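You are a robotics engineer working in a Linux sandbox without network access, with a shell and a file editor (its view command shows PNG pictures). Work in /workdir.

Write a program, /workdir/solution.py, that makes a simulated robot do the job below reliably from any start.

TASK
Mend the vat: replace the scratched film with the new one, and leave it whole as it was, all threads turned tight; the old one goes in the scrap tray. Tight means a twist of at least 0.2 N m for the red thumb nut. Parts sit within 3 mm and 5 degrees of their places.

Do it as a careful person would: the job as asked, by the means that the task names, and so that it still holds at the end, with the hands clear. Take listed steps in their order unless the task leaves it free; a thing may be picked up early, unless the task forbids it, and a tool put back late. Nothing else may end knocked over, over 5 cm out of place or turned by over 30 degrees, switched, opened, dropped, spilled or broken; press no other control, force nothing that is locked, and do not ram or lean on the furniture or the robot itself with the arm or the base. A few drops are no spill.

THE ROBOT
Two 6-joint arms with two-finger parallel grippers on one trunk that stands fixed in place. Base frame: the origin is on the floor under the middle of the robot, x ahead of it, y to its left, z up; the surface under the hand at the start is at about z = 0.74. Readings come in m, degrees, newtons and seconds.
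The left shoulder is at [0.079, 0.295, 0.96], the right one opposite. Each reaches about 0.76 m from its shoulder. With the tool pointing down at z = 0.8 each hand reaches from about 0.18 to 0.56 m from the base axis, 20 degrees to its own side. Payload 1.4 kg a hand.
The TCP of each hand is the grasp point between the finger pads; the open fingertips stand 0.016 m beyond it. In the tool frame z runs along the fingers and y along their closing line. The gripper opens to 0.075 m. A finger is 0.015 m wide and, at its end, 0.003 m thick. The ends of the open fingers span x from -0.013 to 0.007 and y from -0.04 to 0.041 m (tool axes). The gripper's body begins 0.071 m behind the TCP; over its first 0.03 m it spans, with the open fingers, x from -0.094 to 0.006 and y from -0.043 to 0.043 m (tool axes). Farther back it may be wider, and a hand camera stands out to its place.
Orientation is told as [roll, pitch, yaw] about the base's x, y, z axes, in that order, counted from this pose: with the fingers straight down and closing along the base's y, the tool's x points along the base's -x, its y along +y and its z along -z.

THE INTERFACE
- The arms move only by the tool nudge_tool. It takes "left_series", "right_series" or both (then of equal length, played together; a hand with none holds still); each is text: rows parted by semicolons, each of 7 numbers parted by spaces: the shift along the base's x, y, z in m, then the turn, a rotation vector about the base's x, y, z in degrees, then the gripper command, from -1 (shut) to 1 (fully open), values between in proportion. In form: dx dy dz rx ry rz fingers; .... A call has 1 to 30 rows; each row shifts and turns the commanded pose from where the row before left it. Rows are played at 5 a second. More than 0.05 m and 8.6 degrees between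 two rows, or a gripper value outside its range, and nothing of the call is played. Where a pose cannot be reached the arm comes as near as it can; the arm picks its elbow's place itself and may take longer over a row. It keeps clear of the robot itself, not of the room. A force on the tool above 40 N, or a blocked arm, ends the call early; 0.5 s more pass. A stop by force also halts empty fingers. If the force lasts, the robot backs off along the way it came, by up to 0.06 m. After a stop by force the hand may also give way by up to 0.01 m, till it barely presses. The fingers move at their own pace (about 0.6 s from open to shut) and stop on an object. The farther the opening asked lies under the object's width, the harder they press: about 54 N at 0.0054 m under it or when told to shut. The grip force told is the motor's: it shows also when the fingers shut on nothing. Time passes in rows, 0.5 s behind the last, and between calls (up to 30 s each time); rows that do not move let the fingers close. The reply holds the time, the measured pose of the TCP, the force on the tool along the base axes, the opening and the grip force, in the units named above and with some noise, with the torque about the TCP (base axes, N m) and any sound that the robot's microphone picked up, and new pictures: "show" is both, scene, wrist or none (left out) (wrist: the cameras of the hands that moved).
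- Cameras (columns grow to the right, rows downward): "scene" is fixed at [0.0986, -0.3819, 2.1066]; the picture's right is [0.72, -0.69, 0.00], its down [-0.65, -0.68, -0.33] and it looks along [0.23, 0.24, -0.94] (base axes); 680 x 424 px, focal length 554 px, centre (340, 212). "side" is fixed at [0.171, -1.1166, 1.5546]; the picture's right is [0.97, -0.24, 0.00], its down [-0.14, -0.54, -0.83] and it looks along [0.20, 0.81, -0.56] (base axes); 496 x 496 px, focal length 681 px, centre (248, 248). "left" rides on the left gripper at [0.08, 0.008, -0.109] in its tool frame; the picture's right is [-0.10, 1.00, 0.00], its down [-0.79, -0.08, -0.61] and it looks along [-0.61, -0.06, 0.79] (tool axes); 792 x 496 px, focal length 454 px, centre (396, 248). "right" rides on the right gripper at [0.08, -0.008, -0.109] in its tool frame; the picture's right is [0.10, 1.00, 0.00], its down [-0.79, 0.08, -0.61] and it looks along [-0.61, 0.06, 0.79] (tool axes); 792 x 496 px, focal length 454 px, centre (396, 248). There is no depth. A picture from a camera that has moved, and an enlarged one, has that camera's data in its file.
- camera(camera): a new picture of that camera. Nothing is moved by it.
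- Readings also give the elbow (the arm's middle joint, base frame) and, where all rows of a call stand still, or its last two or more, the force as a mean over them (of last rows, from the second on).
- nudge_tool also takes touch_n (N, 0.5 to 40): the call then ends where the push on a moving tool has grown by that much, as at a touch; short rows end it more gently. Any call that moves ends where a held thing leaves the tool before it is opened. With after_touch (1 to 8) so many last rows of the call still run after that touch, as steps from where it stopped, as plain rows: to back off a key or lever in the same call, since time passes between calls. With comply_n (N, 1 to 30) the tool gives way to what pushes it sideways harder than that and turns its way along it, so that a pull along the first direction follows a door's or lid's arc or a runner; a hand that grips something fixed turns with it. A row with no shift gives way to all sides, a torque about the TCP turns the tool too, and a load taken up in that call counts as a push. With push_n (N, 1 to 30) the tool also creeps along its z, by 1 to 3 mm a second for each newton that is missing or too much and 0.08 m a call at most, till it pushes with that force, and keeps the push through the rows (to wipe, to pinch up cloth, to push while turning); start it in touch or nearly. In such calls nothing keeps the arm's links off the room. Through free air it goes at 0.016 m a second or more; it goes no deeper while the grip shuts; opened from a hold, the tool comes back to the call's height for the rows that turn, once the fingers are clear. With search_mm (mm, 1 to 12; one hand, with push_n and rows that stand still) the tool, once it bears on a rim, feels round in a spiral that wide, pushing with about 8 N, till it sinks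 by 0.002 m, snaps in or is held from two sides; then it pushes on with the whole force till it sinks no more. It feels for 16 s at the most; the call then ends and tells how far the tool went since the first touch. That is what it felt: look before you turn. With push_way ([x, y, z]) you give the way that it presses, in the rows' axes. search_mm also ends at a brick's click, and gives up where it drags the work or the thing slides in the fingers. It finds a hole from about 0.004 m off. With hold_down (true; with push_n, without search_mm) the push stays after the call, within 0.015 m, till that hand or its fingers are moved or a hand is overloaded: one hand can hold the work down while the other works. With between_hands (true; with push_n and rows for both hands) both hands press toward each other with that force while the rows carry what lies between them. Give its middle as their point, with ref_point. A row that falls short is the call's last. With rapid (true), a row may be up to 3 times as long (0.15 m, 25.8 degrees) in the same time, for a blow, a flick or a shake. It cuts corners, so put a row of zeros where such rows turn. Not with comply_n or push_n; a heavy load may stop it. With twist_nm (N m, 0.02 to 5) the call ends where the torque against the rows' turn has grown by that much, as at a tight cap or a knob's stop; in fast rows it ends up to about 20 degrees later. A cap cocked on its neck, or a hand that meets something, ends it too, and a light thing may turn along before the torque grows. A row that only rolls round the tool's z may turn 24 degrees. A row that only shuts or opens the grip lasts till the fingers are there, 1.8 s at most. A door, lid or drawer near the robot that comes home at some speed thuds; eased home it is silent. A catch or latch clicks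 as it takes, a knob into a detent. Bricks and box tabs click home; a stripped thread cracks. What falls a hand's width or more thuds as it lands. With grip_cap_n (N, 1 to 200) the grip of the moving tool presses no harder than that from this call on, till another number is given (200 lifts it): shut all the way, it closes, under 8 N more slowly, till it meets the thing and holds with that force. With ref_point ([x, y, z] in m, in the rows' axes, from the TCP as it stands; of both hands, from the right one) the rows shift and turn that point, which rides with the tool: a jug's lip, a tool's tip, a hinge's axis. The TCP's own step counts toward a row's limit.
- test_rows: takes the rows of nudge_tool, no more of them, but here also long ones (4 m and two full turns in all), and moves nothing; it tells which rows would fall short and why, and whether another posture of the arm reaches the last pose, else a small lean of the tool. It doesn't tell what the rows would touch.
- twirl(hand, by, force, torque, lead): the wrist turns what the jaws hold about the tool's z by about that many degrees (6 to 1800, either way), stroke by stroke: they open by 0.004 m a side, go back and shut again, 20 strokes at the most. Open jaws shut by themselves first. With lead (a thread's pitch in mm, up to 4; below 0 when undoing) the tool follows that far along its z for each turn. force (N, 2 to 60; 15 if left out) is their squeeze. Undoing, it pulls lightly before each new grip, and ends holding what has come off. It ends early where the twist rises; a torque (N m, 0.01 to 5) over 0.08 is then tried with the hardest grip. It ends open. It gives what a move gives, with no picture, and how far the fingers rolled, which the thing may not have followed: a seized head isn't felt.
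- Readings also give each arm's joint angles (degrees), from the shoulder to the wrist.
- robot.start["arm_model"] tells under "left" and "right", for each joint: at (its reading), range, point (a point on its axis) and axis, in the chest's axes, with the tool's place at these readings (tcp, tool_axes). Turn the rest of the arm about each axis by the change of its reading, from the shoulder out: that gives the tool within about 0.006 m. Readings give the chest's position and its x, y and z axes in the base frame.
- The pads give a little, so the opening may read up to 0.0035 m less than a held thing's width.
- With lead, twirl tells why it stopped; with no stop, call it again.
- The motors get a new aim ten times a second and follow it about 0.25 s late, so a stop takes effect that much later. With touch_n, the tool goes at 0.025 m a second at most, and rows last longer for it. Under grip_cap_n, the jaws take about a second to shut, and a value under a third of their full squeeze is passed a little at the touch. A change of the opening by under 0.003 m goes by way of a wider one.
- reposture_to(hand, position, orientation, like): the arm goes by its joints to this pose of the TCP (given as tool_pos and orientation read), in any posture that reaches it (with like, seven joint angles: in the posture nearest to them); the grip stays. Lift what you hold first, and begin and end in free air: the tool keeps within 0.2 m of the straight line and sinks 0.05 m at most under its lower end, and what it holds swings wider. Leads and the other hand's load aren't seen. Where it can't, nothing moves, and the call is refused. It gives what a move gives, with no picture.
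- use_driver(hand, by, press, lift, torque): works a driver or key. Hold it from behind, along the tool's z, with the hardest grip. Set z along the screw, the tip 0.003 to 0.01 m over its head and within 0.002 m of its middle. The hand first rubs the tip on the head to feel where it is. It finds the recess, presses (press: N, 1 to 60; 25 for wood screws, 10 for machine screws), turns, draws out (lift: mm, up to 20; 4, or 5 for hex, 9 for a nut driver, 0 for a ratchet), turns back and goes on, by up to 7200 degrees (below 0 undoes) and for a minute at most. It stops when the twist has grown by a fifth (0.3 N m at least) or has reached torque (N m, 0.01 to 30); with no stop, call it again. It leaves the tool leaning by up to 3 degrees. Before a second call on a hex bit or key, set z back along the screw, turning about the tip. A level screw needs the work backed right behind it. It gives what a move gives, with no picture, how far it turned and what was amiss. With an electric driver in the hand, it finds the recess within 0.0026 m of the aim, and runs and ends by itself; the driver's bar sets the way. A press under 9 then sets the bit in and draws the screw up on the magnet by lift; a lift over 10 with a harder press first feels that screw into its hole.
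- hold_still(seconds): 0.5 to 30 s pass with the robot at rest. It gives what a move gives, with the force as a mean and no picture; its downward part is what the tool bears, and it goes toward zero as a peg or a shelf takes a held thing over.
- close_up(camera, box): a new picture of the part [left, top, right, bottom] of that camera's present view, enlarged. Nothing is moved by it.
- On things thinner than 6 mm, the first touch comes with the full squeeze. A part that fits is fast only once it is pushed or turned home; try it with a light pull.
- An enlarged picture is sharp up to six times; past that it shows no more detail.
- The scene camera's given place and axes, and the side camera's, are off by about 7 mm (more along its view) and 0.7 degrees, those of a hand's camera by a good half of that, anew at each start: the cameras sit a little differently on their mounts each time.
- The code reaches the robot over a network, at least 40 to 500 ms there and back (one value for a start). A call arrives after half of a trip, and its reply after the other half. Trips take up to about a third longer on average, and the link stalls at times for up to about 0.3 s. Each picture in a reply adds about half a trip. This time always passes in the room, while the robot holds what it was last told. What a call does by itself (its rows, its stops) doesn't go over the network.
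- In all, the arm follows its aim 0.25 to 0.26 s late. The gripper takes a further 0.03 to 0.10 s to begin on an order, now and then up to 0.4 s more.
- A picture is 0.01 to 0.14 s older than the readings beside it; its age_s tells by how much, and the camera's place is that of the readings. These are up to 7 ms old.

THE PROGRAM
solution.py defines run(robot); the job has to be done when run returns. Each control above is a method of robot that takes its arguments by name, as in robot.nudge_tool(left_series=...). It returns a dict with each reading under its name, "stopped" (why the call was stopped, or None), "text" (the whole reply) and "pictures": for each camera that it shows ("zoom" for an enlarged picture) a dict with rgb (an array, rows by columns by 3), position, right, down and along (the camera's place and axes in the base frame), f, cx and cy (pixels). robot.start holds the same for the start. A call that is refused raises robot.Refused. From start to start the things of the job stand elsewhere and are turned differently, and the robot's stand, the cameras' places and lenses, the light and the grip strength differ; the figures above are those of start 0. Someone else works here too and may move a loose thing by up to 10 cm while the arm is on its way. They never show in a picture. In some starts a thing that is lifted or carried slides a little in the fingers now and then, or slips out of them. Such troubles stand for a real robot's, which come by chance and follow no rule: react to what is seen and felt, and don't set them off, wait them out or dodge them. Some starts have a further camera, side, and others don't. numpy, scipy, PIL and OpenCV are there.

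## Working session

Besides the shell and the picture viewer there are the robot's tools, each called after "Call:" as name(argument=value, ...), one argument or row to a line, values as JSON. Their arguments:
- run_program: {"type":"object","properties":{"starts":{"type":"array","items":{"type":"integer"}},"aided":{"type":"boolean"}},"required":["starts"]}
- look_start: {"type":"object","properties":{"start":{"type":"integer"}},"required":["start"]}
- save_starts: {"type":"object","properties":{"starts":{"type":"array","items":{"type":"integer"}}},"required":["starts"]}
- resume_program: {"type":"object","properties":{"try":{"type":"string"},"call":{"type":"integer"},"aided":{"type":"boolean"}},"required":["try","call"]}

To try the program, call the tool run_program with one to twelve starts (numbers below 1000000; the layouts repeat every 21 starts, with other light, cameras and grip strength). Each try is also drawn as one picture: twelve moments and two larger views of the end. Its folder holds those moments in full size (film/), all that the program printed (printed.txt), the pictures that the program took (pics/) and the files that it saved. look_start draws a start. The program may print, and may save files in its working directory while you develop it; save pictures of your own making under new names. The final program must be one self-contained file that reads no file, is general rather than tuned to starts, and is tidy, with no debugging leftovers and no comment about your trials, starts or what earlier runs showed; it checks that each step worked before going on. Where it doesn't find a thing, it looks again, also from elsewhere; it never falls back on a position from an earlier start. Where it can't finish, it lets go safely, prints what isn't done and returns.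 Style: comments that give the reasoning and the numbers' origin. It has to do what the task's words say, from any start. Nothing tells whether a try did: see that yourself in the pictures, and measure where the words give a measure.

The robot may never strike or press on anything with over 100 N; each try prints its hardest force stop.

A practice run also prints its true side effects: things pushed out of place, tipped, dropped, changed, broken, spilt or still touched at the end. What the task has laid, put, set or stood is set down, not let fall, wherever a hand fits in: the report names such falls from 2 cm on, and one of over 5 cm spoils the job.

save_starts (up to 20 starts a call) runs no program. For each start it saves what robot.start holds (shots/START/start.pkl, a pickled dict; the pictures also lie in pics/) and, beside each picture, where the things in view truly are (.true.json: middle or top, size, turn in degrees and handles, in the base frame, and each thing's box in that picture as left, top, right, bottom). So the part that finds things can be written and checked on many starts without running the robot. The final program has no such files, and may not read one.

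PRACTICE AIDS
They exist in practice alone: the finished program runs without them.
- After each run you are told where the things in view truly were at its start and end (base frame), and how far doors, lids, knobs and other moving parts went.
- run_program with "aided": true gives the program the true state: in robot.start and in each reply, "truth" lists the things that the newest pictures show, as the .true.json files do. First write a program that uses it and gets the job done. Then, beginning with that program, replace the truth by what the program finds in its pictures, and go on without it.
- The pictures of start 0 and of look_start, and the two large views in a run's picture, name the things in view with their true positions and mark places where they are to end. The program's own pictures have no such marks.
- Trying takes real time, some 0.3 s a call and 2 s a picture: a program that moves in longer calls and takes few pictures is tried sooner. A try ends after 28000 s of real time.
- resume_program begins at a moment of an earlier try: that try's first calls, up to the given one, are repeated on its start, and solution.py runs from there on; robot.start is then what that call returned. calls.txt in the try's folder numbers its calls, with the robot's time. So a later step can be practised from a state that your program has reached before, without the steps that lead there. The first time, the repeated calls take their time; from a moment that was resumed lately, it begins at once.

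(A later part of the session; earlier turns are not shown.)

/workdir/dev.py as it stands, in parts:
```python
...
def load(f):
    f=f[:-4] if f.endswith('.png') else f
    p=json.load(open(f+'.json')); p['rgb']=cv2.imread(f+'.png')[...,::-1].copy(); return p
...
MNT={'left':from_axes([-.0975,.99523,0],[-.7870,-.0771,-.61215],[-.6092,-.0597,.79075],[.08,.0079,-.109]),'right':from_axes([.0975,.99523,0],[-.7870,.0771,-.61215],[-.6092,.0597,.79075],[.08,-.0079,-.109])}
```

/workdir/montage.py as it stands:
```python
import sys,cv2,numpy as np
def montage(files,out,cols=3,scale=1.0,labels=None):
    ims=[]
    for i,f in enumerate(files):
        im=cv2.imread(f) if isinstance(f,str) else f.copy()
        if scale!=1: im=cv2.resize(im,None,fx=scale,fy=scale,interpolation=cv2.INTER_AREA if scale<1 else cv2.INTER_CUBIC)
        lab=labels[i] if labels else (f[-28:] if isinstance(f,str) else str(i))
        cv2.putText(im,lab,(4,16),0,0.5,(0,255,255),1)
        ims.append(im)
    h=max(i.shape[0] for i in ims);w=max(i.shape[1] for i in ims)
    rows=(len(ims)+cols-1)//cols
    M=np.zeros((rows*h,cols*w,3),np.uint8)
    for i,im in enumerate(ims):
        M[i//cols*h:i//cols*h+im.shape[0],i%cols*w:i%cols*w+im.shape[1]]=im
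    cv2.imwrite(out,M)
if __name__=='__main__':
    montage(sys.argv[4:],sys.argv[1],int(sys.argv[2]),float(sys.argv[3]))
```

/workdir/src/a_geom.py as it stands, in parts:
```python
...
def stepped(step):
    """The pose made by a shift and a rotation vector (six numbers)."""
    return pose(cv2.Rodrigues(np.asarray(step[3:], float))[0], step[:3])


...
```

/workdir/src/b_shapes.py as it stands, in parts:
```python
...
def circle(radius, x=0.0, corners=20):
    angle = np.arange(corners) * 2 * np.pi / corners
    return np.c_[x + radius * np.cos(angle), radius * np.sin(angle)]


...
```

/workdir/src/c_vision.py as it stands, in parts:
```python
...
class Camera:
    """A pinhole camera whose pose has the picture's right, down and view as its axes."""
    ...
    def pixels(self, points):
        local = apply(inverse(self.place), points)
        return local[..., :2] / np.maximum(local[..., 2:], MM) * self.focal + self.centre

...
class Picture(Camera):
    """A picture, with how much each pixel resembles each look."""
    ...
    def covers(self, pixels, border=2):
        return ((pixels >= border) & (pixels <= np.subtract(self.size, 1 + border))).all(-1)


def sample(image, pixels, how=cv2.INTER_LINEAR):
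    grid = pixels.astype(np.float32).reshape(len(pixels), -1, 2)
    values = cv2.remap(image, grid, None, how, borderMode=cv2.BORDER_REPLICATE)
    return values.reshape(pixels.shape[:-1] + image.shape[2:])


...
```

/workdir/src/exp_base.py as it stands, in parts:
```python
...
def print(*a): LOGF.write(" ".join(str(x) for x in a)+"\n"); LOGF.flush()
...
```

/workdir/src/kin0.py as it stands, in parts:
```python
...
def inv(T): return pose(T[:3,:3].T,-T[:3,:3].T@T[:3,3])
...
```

```bash
cd /workdir && cat tmp/e.py tmp/a.py; ls runs/006_start8 runs/006_start8/pics runs/004_start8/pics; cat runs/006_start8/out.txt; cat runs/006_start8/calls.txt | cut -c1-200
```

```text
def run(robot):
    g=Rig(robot)
    g.go('left',pose(DOWN,[.33,.10,.88]),g=-.6)
    g.go('right',pose(rz(90)@DOWN,[.33,-.15,.92]))
    g.go('right',pose(rz(90)@ry(-52)@DOWN,[.33,-.10,.93]),show='wrist')
    g.zoom('right',(.33,.1,.89),130)
    g.go('left',pose(rz(90)@DOWN,[.33,.10,.88]) if 0 else pose(rz(-90)@DOWN,[.33,.10,.88]))
    g.call('camera',camera='right')
    g.zoom('right',(.33,.1,.89),130)
    r=g.call('test_rows',left_series='0 0.2 0 0 0 0 1;-0.1 0 0 0 0 0 1;0 0 -0.11 0 0 0 1;-0.02 0 0 0 0 0 1;-0.02 0 0 0 0 0 1;-0.02 0 0 0 0 0 1;0 0 0 0 0 60 1');print(r['text'],r.keys())
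    g.go('right',pose(rz(90)@DOWN,[.33,-.2,.92]))
    g.go('left',pose(DOWN,[.38,.36,.86]))
    for o in (1,0,-1): g.go('left',pose(ry(25)@DOWN,[.38,.42,.86]),g=o,still=4,show='wrist')
    for o in (1,0,-1): g.go('right',pose(rz(-10)@ry(25)@DOWN,[.38,-.2,.84]),g=o,still=4,show='wrist')
exec(open('dev.py').read())
ims=[]
for st in (9,12,14,19):
    OBS=[];O=truth(st)['base']; t0=time.time()
    for i,f in enumerate(sorted(glob.glob(f'runs/005_start{st}/pics/*left.png'))[1:]):
        k=int(f.split('/')[-1][:3]); v=Picture(load(f))
        sc=vat_scene(O)+[(hand_shape(.075),v.place@inverse(MNT['left']))]; G=list(range(6))
        r=find(v,sc,G,slack_of(20,20,6,6),.04,(-5,0,5))
        OBS.append((k,'vat',v.place,inverse(v.place)@r.place,r.spread,O,r.support))
        if (st,i) in ((14,2),(14,15),(19,21),(12,11)): ims.append(overlay(v,sc,G,r.place,crop=True))
    print(st,np.round([o[-1] for o in OBS],2),time.time()-t0)
    pickle.dump(OBS,open(f'tmp/obs{st}.pkl','wb'))
montage(ims,'tmp/m1.jpg',2,.8)
runs/004_start8/pics:
000_left.json
000_left.png
000_right.json
000_right.png
000_scene.json
000_scene.png
000_side.json
000_side.png
002_zoom.json
002_zoom.png
003_left.json
003_left.png
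004_left.json
004_left.png
006_left.json
006_left.png
007_left.json
007_left.png
008_zoom.json
008_zoom.png
009_zoom.json
009_zoom.png
010_zoom.json
010_zoom.png
014_left.json
014_left.png
016_left.json
016_left.png
019_left.json
019_left.png
021_left.json
021_left.png
024_left.json
024_left.png
026_left.json
026_left.png
029_left.json
029_left.png
031_left.json
031_left.png
034_left.json
034_left.png
036_left.json
036_left.png
039_left.json
039_left.png
041_left.json
041_left.png
131_left.json
131_left.png
134_left.json
134_left.png
138_left.json
138_left.png
142_left.json
142_left.png
145_left.json
145_left.png
148_left.json
148_left.png
152_left.json
152_left.png
155_left.json
155_left.png
159_left.json
159_left.png
162_left.json
162_left.png

runs/006_start8:
calls.txt
film
film.png
log.pkl
out.txt
pics
printed.txt
solution.py

runs/006_start8/pics:
000_left.json
000_left.png
000_right.json
000_right.png
000_scene.json
000_scene.png
000_side.json
000_side.png
004_right.json
004_right.png
005_zoom.json
005_zoom.png
008_right.json
008_right.png
009_zoom.json
009_zoom.png
014_left.json
014_left.png
015_left.json
015_left.png
016_left.json
016_left.png
018_right.json
018_right.png
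019_right.json
019_right.png
021_right.json
021_right.png
1 l t 2.2 p [0.332  0.1022 0.8834] err [2.  2.2 3.4] [-0.2 -0.1  0.1] F [-1.2, 0.3, 0.6] [-0.01, 0.03, -0.02] o 0.0152 0.1  
2 r t 5.8 p [ 0.3292 -0.1501  0.9206] err [-0.8 -0.1  0.6] [-0.2  0.2 -0.2] F [0.3, 0.2, 0.4] [0.02, 0.01, -0.04] o 0.075 0.1  
3 r t 8.3 p [ 0.3304 -0.1001  0.9294] err [ 0.4 -0.1 -0.6] [-0.3 -0.1  0. ] F [0.9, 0.8, 0.1] [-0.02, 0.02, 0.0] o 0.075 0.0  
5 l t 12.0 p [0.3298 0.101  0.8788] err [-0.2  1.  -1.2] [0.1 0.2 0.5] F [0.3, -0.6, 0.4] [0.01, 0.01, 0.01] o 0.0152 0.2  
left hand would fall short: row 5, 6, 7 (row 5: the arm would meet the robot's body; short by 0.018 m and 0.0 degrees; no clear posture reaches the last pose from here; it does with the tool turned by [-8.0, 29.0, 0.0] degrees about the base axes) dict_keys(['stopped', 'text', 'left hand would fall short', 'truth', 'pictures'])
9 r t 14.8 p [ 0.329  -0.2019  0.92  ] err [-1.  -1.9  0. ] [ 0.3 -0.1  0.1] F [-0.8, 0.6, -0.2] [0.04, 0.0, 0.06] o 0.075 0.2  
10 l t 18.3 p [0.3788 0.3594 0.8622] err [-1.2 -0.6  2.2] [ 0.3 -0.1 -0.4] F [-0.9, 0.0, -1.7] [0.04, 0.0, 0.03] o 0.0152 0.0  
11 l t 20.5 p [0.3778 0.4179 0.8616] err [-2.2 -2.1  1.6] [ 0.1 -0.3  0.2] F [-1.3, -0.4, 0.4] [-0.01, -0.02, 0.01] o 0.075 0.0  
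12 l t 22.3 p [0.3791 0.4185 0.8616] err [-0.9 -1.5  1.6] [-0.1 -0.1 -0.1] F [0.3, -0.6, 0.0] [-0.01, -0.01, -0.01] o 0.038 0.1  
13 l t 24.1 p [0.3793 0.4186 0.8615] err [-0.7 -1.4  1.5] [-0.1 -0.2 -0.1] F [0.5, 0.1, 0.6] [0.05, -0.03, 0.01] o 0.0 43.7  
14 r t 28.4 p [ 0.3795 -0.2017  0.8421] err [-0.5 -1.7  2.1] [-0.1 -0.5  0.5] F [0.3, 0.6, 0.4] [-0.03, 0.0, 0.0] o 0.075 0.0  
15 r t 30.2 p [ 0.3792 -0.2016  0.8421] err [-0.8 -1.6  2.1] [-0.2 -0.3  0.4] F [-0.5, 0.4, 0.4] [0.02, 0.0, 0.01] o 0.038 0.1  
16 r t 32.2 p [ 0.3794 -0.2014  0.8423] err [-0.6 -1.4  2.3] [ 0.1 -0.2  0.2] F [0.4, 0.1, 0.3] [-0.03, 0.0, -0.02] o 0.0 43.9  
1 2.2 s nudge_tool
2 5.8 s nudge_tool
3 8.3 s nudge_tool
4 8.4 s close_up
5 12.0 s nudge_tool
6 12.0 s camera
7 12.1 s close_up
8 12.2 s test_rows
9 14.8 s nudge_tool
10 18.3 s nudge_tool
11 20.5 s nudge_tool
12 22.3 s nudge_tool
13 24.1 s nudge_tool
14 28.4 s nudge_tool
15 30.2 s nudge_tool
16 32.2 s nudge_tool
```

View /workdir/start0/pics/000_scene.png

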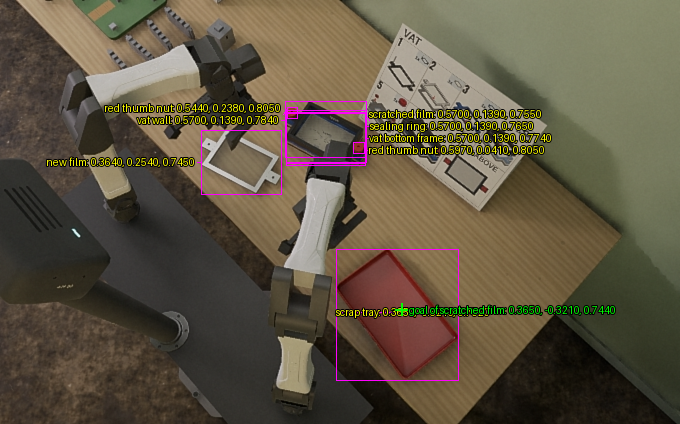

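View /workdir/start0/pics/000_left.png

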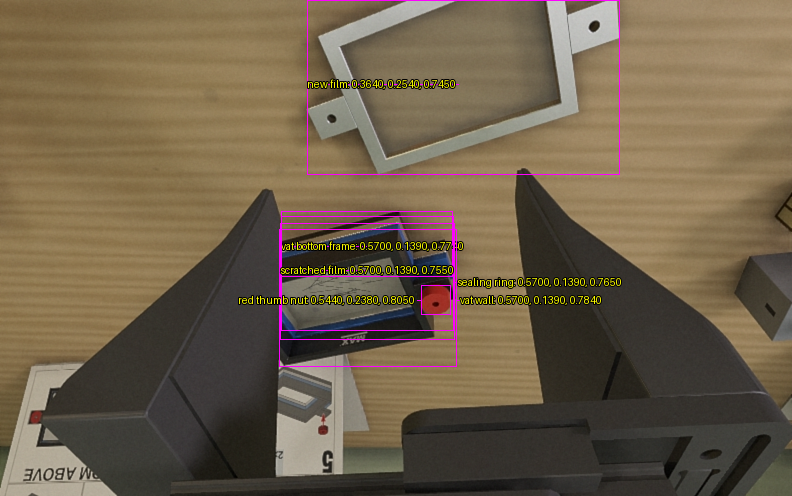

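View /workdir/start0/pics/000_side.png

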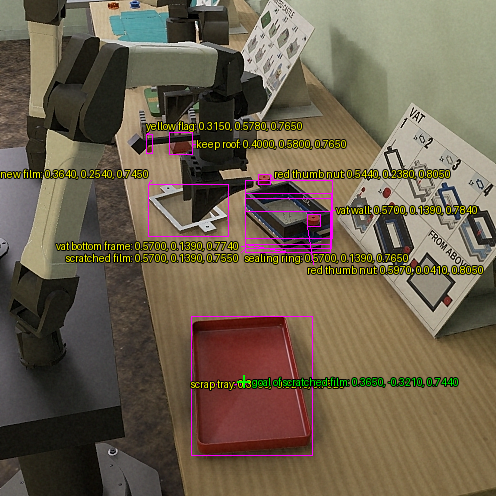

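```bash
cd /workdir && python3 montage.py tmp/m1.jpg 2 1 runs/006_start8/pics/{005_zoom,009_zoom,014_left,015_left,016_left,018_right}.png
```

```text
(no output)
```

View /workdir/tmp/m1.jpg

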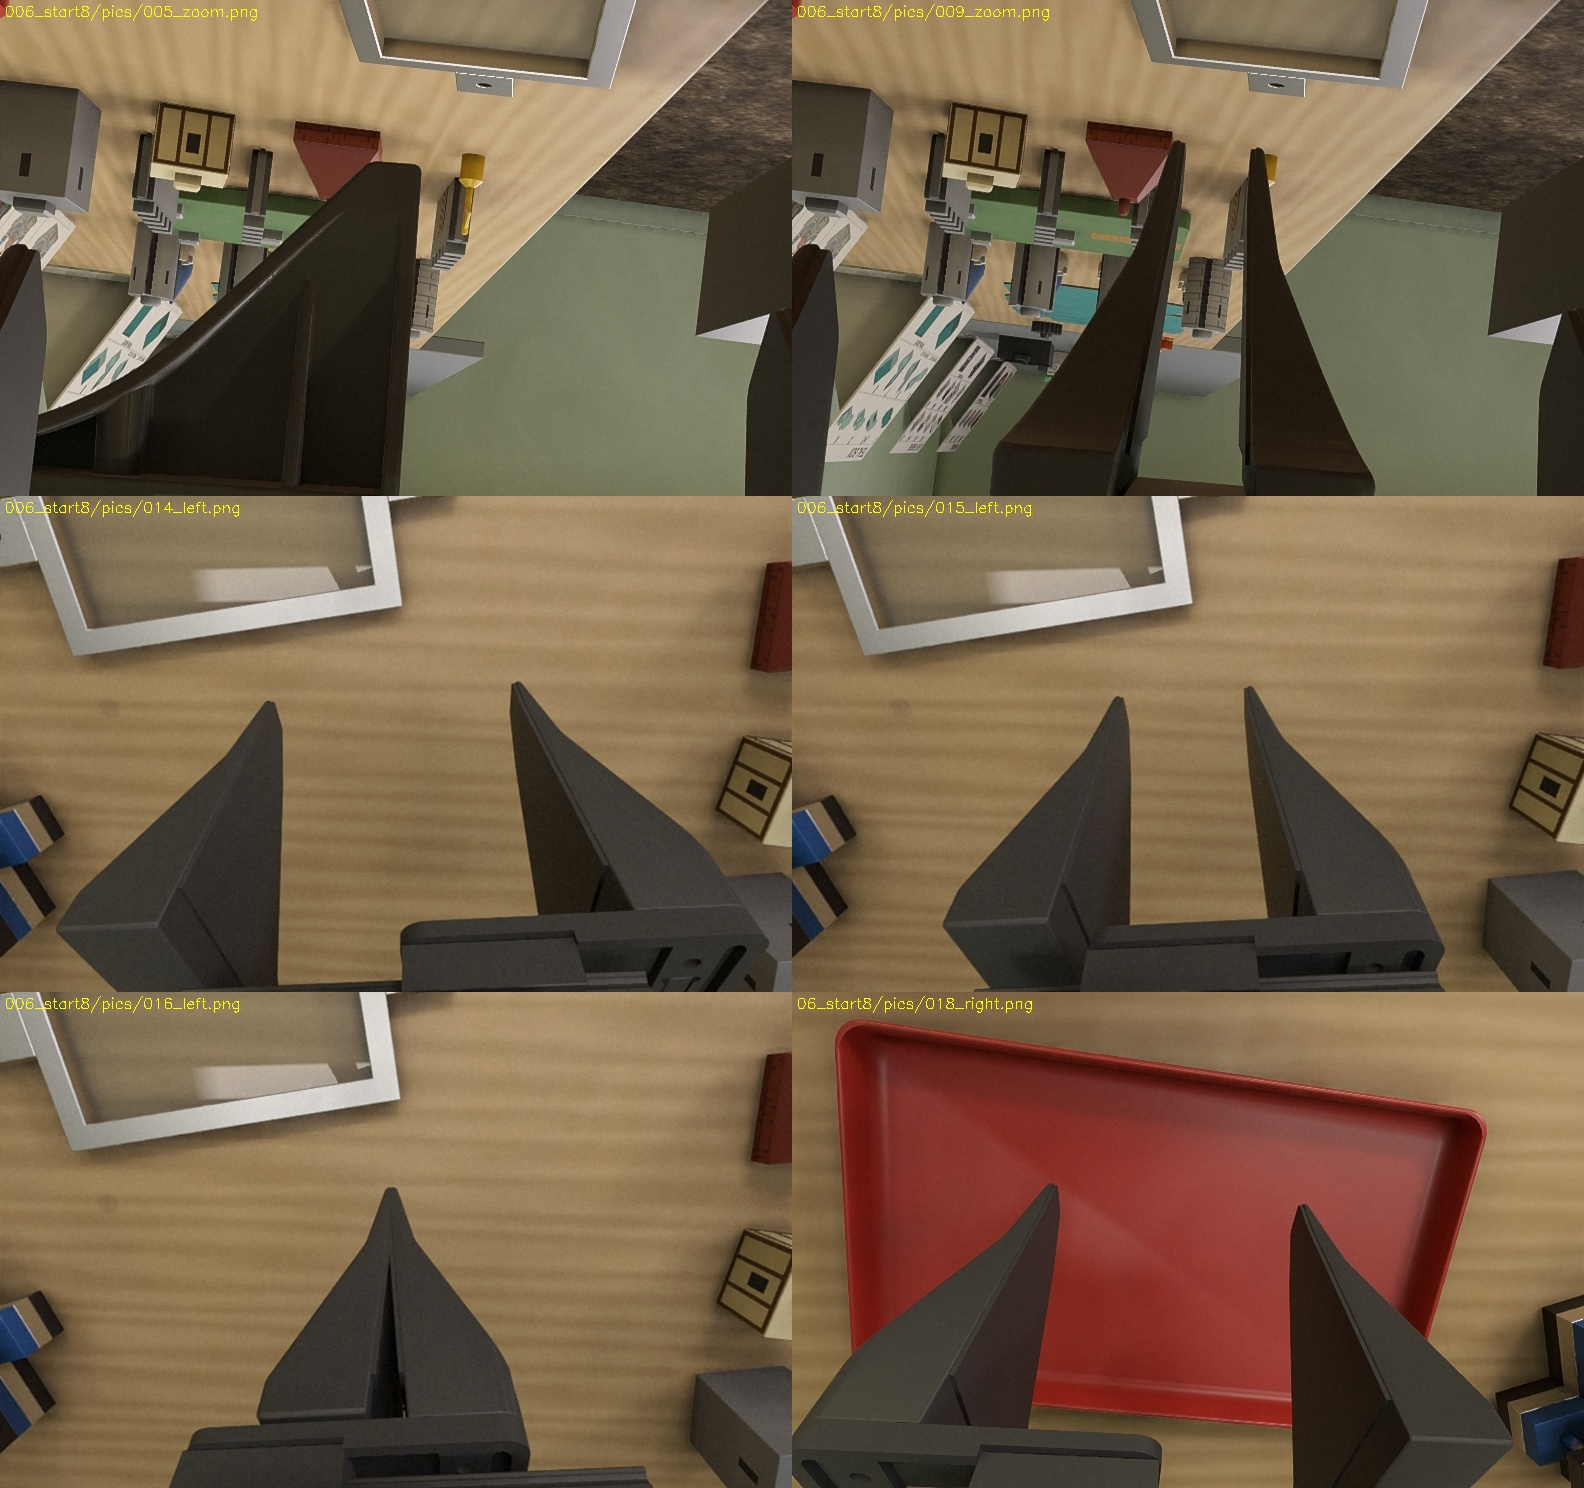

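```bash
cd /workdir && cat > tmp/fing.py <<'EOF'
exec(open('dev.py').read())
from scipy.optimize import least_squares
from scipy.sparse import lil_matrix
# silhouette points (subpixel) of dark fingers against wood
def sil(v):
    r=v.colour[...,0]; 
    dark=(v.looks[...,0]>.6).astype('uint8')
    dark=cv2.morphologyEx(dark,cv2.MORPH_OPEN,np.ones((3,3)))
    cs,_=cv2.findContours(dark,cv2.RETR_LIST,cv2.CHAIN_APPROX_NONE)
    P=np.vstack([c[:,0] for c in cs if len(c)>200]).astype(float)
    g=np.dstack([cv2.Sobel(cv2.GaussianBlur(r,(0,0),1),cv2.CV_32F,*d) for d in ((1,0),(0,1))])
    N=sample(g,P); N/=norm(N,axis=1,keepdims=True)+1e-9
    ok=v.covers(P,6)&(sample(v.wood.astype('float32'),P+4*N)>.9)
    P=P[ok];N=N[ok]
    o=np.arange(-3,3.1,.25); pr=sample(r,P[:,None]+o[:,None]*N[:,None]); d=np.maximum(np.diff(pr,axis=1),0)**3
    return P+N*((d*(o[1:]-.125)).sum(1)/d.sum(1))[:,None],N
D=[]
for st in range(40):
    for h in('left','right'):
        v=Picture(load(f'shots/{st}/pics/000_{h}')); D.append((len(D),h,.075,v,*sil(v)))
for k,h,o,i in ((14,'left',.075,16),(15,'left',.038,16),(16,'left',0,16)):
    v=Picture(load(f'runs/006_start8/pics/{k:03d}_{h}')); D.append((i,h,o,v,*sil(v)))
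pickle.dump([(i,h,o,v.focal,v.centre,P,N) for i,h,o,v,P,N in D],open('tmp/sil.pkl','wb'))
print([round(d[3].focal) for d in D][:20])
ims=[]
for d in D[-3:]:
    im=cv2.resize((255*(d[3].colour[...,::-1]/255.)**.6).astype('uint8'),None,fx=6,fy=6,interpolation=cv2.INTER_CUBIC)
    for u in d[4]: cv2.circle(im,tuple(np.round((u+.5)*6-.5).astype(int)),1,(0,255,0),-1)
    ims.append(im[175*6:275*6,225*6:565*6])
cv2.imwrite('tmp/m1.jpg',cv2.resize(np.vstack(ims),None,fx=.7,fy=.7))
EOF
python3 tmp/fing.py
```

```text
[454, 454, 454, 454, 454, 454, 454, 454, 454, 454, 454, 454, 454, 454, 454, 454, 454, 454, 454, 454]
```

View /workdir/tmp/m1.jpg

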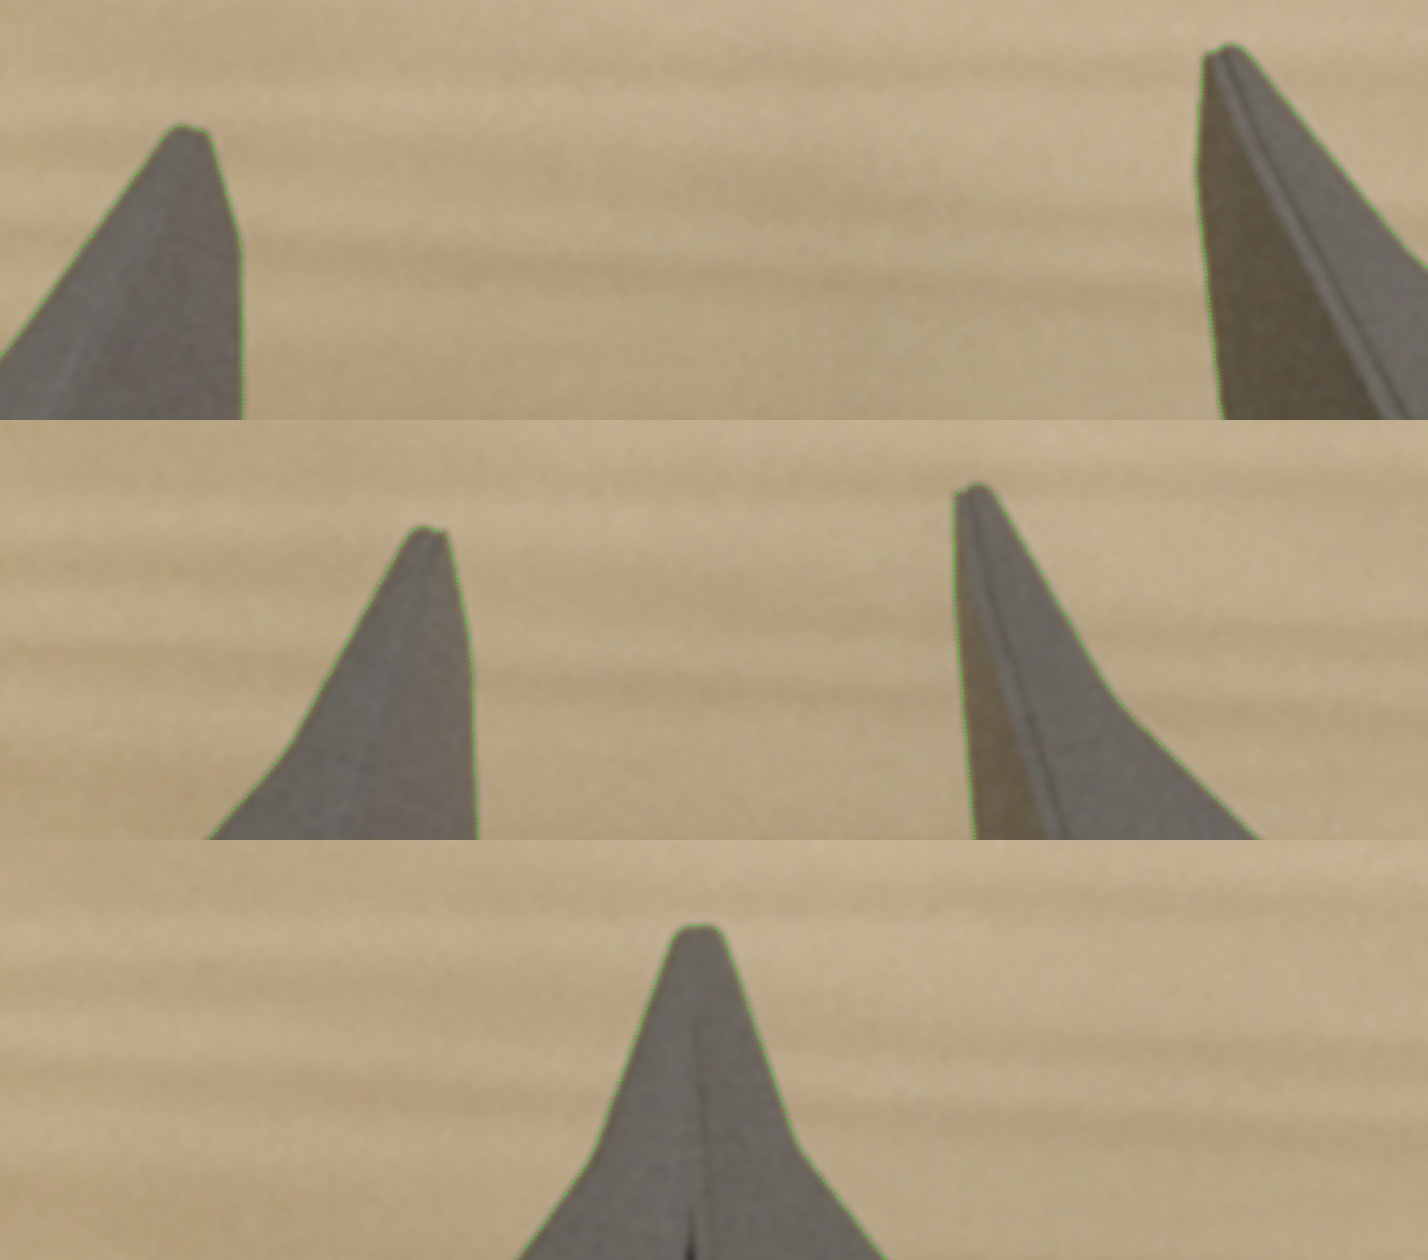

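```bash
cd /workdir && cat > tmp/fing2.py <<'EOF'
exec(open('dev.py').read())
from scipy.optimize import least_squares
D=pickle.load(open('tmp/sil.pkl','rb'))
f,c=D[0][3],D[0][4]
def pix(K,h,o,m,s):
    cam=Camera(MNT[h]@stepped(m),f,c,(792,496)); return cam.pixels(np.c_[K[:,0],s*(o/2+K[:,1]),K[:,2]])
L=np.array([(57,433),(80,395),(222,264),(266,205),(275,205),(282,233)]);R=np.array([(750,408),(690,332),(562,238),(520,185.5),(511,186),(510,215)])
S=np.array([.004,.004,.006,.005,.005,.005])
def r0(x):
    K=x[6:].reshape(-1,3)
    return np.r_[(pix(K,'left',.075,x[:6],-1)-L).ravel(),(pix(K,'left',.075,x[:6],1)-R).ravel(),x[:6]/S,(K[4]-[.0065,0,.016])*1e4,K[5,1]*1e4,(K[:4,0]-.0065)*1e3]
x=least_squares(r0,np.zeros(24)+1e-4).x; K=np.vstack([x[6:].reshape(-1,3),[-.03,0,-.02],[-.05,0,-.043]]); print(K*1000,x[:6]*1000)
def dist(K,d,m):
    P=d[5]; best=np.full(len(P),1e9); seg=np.zeros(len(P),int)
    for s in(-1,1):
        U=pix(K,d[1],d[2],m,s)
        for j,(a,b) in enumerate(zip(U,U[1:])):
            e=(b-a)/norm(b-a); n=np.array([-e[1],e[0]])*s; t=(P-a)@e; r=(P-a)@n
            ok=(t>1)&(t<norm(b-a)-1)&(abs(r)<abs(best))&(d[6]@n>.8)
            best[ok]=r[ok]; seg[ok]=j+(s>0)*100
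    return best,seg
def res(K,d,m,seg,ok):
    U=np.zeros((200,2)); U[:len(K)]=pix(K,d[1],d[2],m,-1);U[100:100+len(K)]=pix(K,d[1],d[2],m,1)
    a=U[seg[ok]];b=U[seg[ok]+1];e=(b-a)/norm(b-a,axis=1)[:,None]; n=np.c_[-e[:,1],e[:,0]]*np.where(seg[ok]>=100,1,-1)[:,None]
    return ((d[5][ok]-a)*n).sum(1)
M=np.zeros((80,6)); K0=K.copy()
for it,w in enumerate([40,30,20,15,10,8,6,5,4,3,2,2,1.5,1,1,.7,.7,.7,.7]):
    nk=K.size; H=np.zeros((480+nk,)*2); g=np.zeros(480+nk); E=[]
    for d in D:
        m=M[d[0]]; r,seg=dist(K,d,m); ok=abs(r)<3*w; r=r[ok]; E.append(np.c_[r,seg[ok]%100])
        J=np.array([(res(K,d,m+1e-6*e,seg,ok)-r)/1e-6 for e in np.eye(6)]+[(res(K+1e-6*e.reshape(-1,3),d,m,seg,ok)-r)/1e-6 for e in np.eye(nk)]).T
        W=np.exp(-.5*(r/w)**2)/(w*w)*(10 if d[2]<.07 else 1); ix=np.r_[d[0]*6+np.arange(6),480+np.arange(nk)]
        H[np.ix_(ix,ix)]+=J.T*W@J; g[ix]-=J.T*W@r
    sk=np.full(K.shape,.003 if it>4 else 1e-6); sk[4,1]=1e-6
    pr=np.r_[np.tile(S,80),sk.ravel()]**-2; H+=np.diag(pr); g-=pr*np.r_[M.ravel(),(K-K0).ravel()]
    dx=np.linalg.solve(H,g); M+=dx[:480].reshape(-1,6); K=K+dx[480:].reshape(-1,3)
E=np.vstack(E); print([ (j,round(E[E[:,1]==j,0].std(),2),(E[:,1]==j).sum()) for j in range(len(K)-1)])
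print(K*1000); Z=M*np.repeat([1000,57.3],3); print(Z[::2].mean(0),Z[1::2].mean(0),Z.std(0),abs(Z).max(0)); print(Z[:20])
print(np.sqrt(np.diag(np.linalg.inv(H[:480,:480]))).reshape(-1,6).mean(0)*np.repeat([1000,57.3],3))
pickle.dump((K,M),open('tmp/KM.pkl','wb'))
EOF
python3 tmp/fing2.py
```

```text
[[  3.53  26.61 -60.15]
 [ 15.07  16.63 -56.09]
 [  5.85   7.97 -11.91]
 [  5.52   3.09  17.52]
 [  6.46  -0.04  16.  ]
 [ -4.43   0.02  15.81]
 [-30.     0.   -20.  ]
 [-50.     0.   -43.  ]] [  4.63  -0.52   2.08   8.1  -23.18   7.7 ]
[(0, np.float64(0.45), np.int64(1760)), (1, np.float64(0.13), np.int64(12827)), (2, np.float64(0.17), np.int64(4487)), (3, np.float64(0.37), np.int64(491)), (4, np.float64(0.28), np.int64(2139)), (5, np.float64(0.15), np.int64(5019)), (6, np.float64(0.11), np.int64(11247))]
[[ 10.72  20.06 -56.25]
 [  8.38  20.83 -50.48]
 [  8.2    6.22 -15.15]
 [  8.17   1.5   11.38]
 [  5.73  -0.04  14.25]
 [ -2.46  -0.96  11.35]
 [-15.28  -0.8   -1.84]
 [-51.07   1.54 -41.96]]
[ 0.34  0.63  0.43 -0.01 -0.17  0.02] [-0.74  0.35 -0.37 -0.01  0.11 -0.1 ] [2.58 2.29 4.06 0.2  0.28 0.25] [ 6.87  5.08 15.54  0.41  0.83  0.76]
[[  0.96   3.76   4.87  -0.16  -0.24  -0.32]
 [  0.87  -0.27  -4.8   -0.    -0.32  -0.01]
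 [  4.37   0.09   3.89  -0.16  -0.05   0.3 ]
 [  3.9   -1.04  -1.8   -0.41   0.18  -0.07]
 [ -1.55  -0.54  -0.34   0.24  -0.06   0.07]
 [  3.07  -1.45  -0.41   0.05   0.15  -0.  ]
 [  3.37   1.88  -4.52  -0.19  -0.05  -0.3 ]
 [  0.73   4.18  -2.26  -0.15   0.49  -0.03]
 [  0.58   4.57  -0.01  -0.05  -0.     0.41]
 [  2.81  -0.57   1.57   0.33   0.83   0.11]
 [ -2.3   -0.68   2.8   -0.36  -0.22  -0.03]
 [  2.73   2.94  -0.03   0.29   0.09  -0.02]
 [ -3.25  -3.64   0.79  -0.08   0.11   0.08]
 [  4.37   2.27  -0.25  -0.29  -0.34  -0.26]
 [  0.19   2.97   1.23   0.3   -0.18  -0.34]
 [ -1.5    1.49   3.31   0.15   0.24  -0.52]
 [  0.02  -0.18   4.27   0.25   0.3   -0.47]
 [  2.49  -2.14   2.31   0.1    0.26   0.05]
 [ -1.65   4.83 -10.34   0.32  -0.12  -0.12]
 [ -2.96  -1.58   1.35   0.13   0.1    0.15]]
[0.32 0.15 0.09 0.07 0.12 0.05]
```

```bash
cd /workdir && python3 - <<'EOF'
s=open('tmp/fing2.py').read()
s=s.replace("; sk[4,1]=1e-6","")
s=s.replace("    dx=np.linalg.solve","""    for (a,b,k) in ((4,5,1),(3,4,2),(4,5,2),(1,2,0),(2,3,0),(0,1,0)):
        j=np.zeros(len(g)); j[480+3*a+k]=1;j[480+3*b+k]=-1; H+=np.outer(j,j)*1e11; g-=j*(K[a,k]-K[b,k])*1e11*(it>4)
    dx=np.linalg.solve""")
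open('tmp/fing2.py','w').write(s.replace("; print(Z[:20])","; print(Z[16])"))
EOF
python3 tmp/fing2.py; python3 -c "
import pickle
for n,name,k,r,c in pickle.load(open('/workdir/runs/006_start8/log.pkl','rb')):
    print(n,r.get('left_opening'),r.get('right_opening'))"
```

```text
[[  3.53  26.61 -60.15]
 [ 15.07  16.63 -56.09]
 [  5.85   7.97 -11.91]
 [  5.52   3.09  17.52]
 [  6.46  -0.04  16.  ]
 [ -4.43   0.02  15.81]
 [-30.     0.   -20.  ]
 [-50.     0.   -43.  ]] [  4.63  -0.52   2.08   8.1  -23.18   7.7 ]
[(0, np.float64(0.66), np.int64(2511)), (1, np.float64(0.19), np.int64(13556)), (2, np.float64(0.18), np.int64(4484)), (3, np.float64(0.3), np.int64(512)), (4, np.float64(0.12), np.int64(2172)), (5, np.float64(0.13), np.int64(4990)), (6, np.float64(0.12), np.int64(11216))]
[[  8.2   21.89 -59.98]
 [  8.2   21.53 -51.53]
 [  8.2    6.2  -14.88]
 [  8.2    1.45  11.58]
 [  7.32  -0.93  11.58]
 [ -2.73  -0.93  11.58]
 [-15.29  -0.82  -1.67]
 [-51.59   1.68 -41.44]]
[ 0.04  0.48  0.63 -0.02 -0.06 -0.04] [-0.54  0.32 -0.13  0.04  0.05 -0.  ] [2.53 2.41 4.04 0.22 0.29 0.25] [ 6.48  5.78 15.63  0.77  1.35  0.71]
[ 0.   -0.63  4.4   0.08  0.3  -0.5 ]
[0.28 0.15 0.09 0.07 0.1  0.05]
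1 0.0152 0.075
2 0.0152 0.075
3 0.0152 0.075
4 None None
5 0.0152 0.075
6 None None
7 None None
8 None None
9 0.0152 0.075
10 0.0152 0.075
11 0.075 0.075
12 0.038 0.075
13 0.0 0.075
14 0.0 0.075
15 0.0 0.038
16 0.0 0.0
```

```bash
cd /workdir && sed -i "s/^f,c=D/D=D[:-1]\nf,c=D/" tmp/fing2.py && python3 tmp/fing2.py | tail -12
```

```text
[(0, np.float64(0.63), np.int64(2594)), (1, np.float64(0.21), np.int64(13836)), (2, np.float64(0.18), np.int64(4540)), (3, np.float64(0.31), np.int64(524)), (4, np.float64(0.13), np.int64(2248)), (5, np.float64(0.13), np.int64(5142)), (6, np.float64(0.12), np.int64(11655))]
[[  6.58  23.72 -59.94]
 [  6.59  23.41 -50.88]
 [  6.59   7.5  -13.12]
 [  6.59   2.58  14.  ]
 [  5.83   0.05  14.  ]
 [ -4.53   0.05  13.99]
 [-17.11   0.06   0.02]
 [-53.27   2.52 -39.88]]
[ 0.58  0.4  -0.39 -0.13 -0.2  -0.  ] [-1.04  0.21 -1.08 -0.09  0.17 -0.05] [2.77 2.48 4.12 0.22 0.35 0.25] [ 7.43  6.06 15.33  0.68  1.68  0.75]
[ 0.31 -0.57  0.04 -0.09  0.25 -0.44]
[0.29 0.15 0.09 0.07 0.11 0.05]
```

```bash
cd /workdir && python3 - <<'EOF'
exec(open('dev.py').read())
ims=[(255*(cv2.imread(f'runs/004_start8/pics/{n}.png')/255.)**.55).astype('uint8') for n in ('007_left','008_zoom','009_zoom','010_zoom')]
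montage(ims,'tmp/m1.jpg',2,1)
EOF
```

```text
(no output)
```

View /workdir/tmp/m1.jpg

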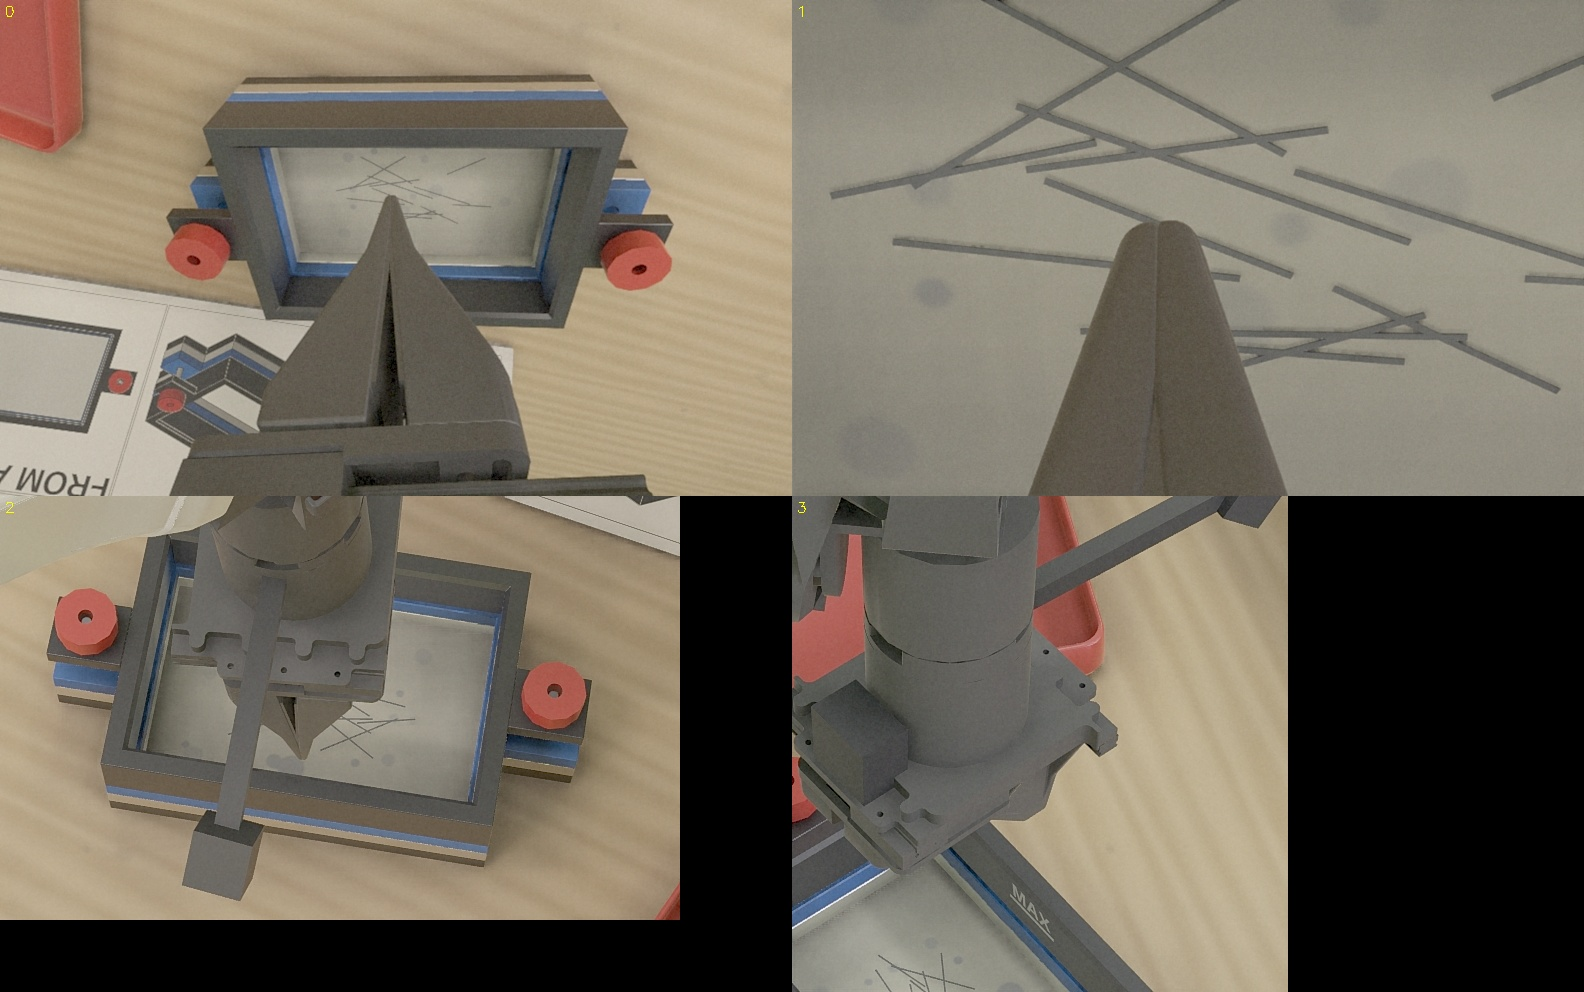

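```bash
cd /workdir && python3 - <<'EOF'
exec(open('dev.py').read())
def g(n,x0,y0,x1,y1,k): return cv2.resize((255*np.clip(cv2.imread(f'runs/004_start8/pics/{n}.png')/170.,0,1)**.6).astype('uint8')[y0:y1,x0:x1],None,fx=k,fy=k,interpolation=cv2.INTER_CUBIC)
montage([g('009_zoom',400,50,560,170,4),g('007_left',490,220,650,340,4),g('010_zoom',60,320,300,496,2.7),g('007_left',160,110,320,230,4)],'tmp/m1.jpg',2,1)
EOF
```

```text
(no output)
```

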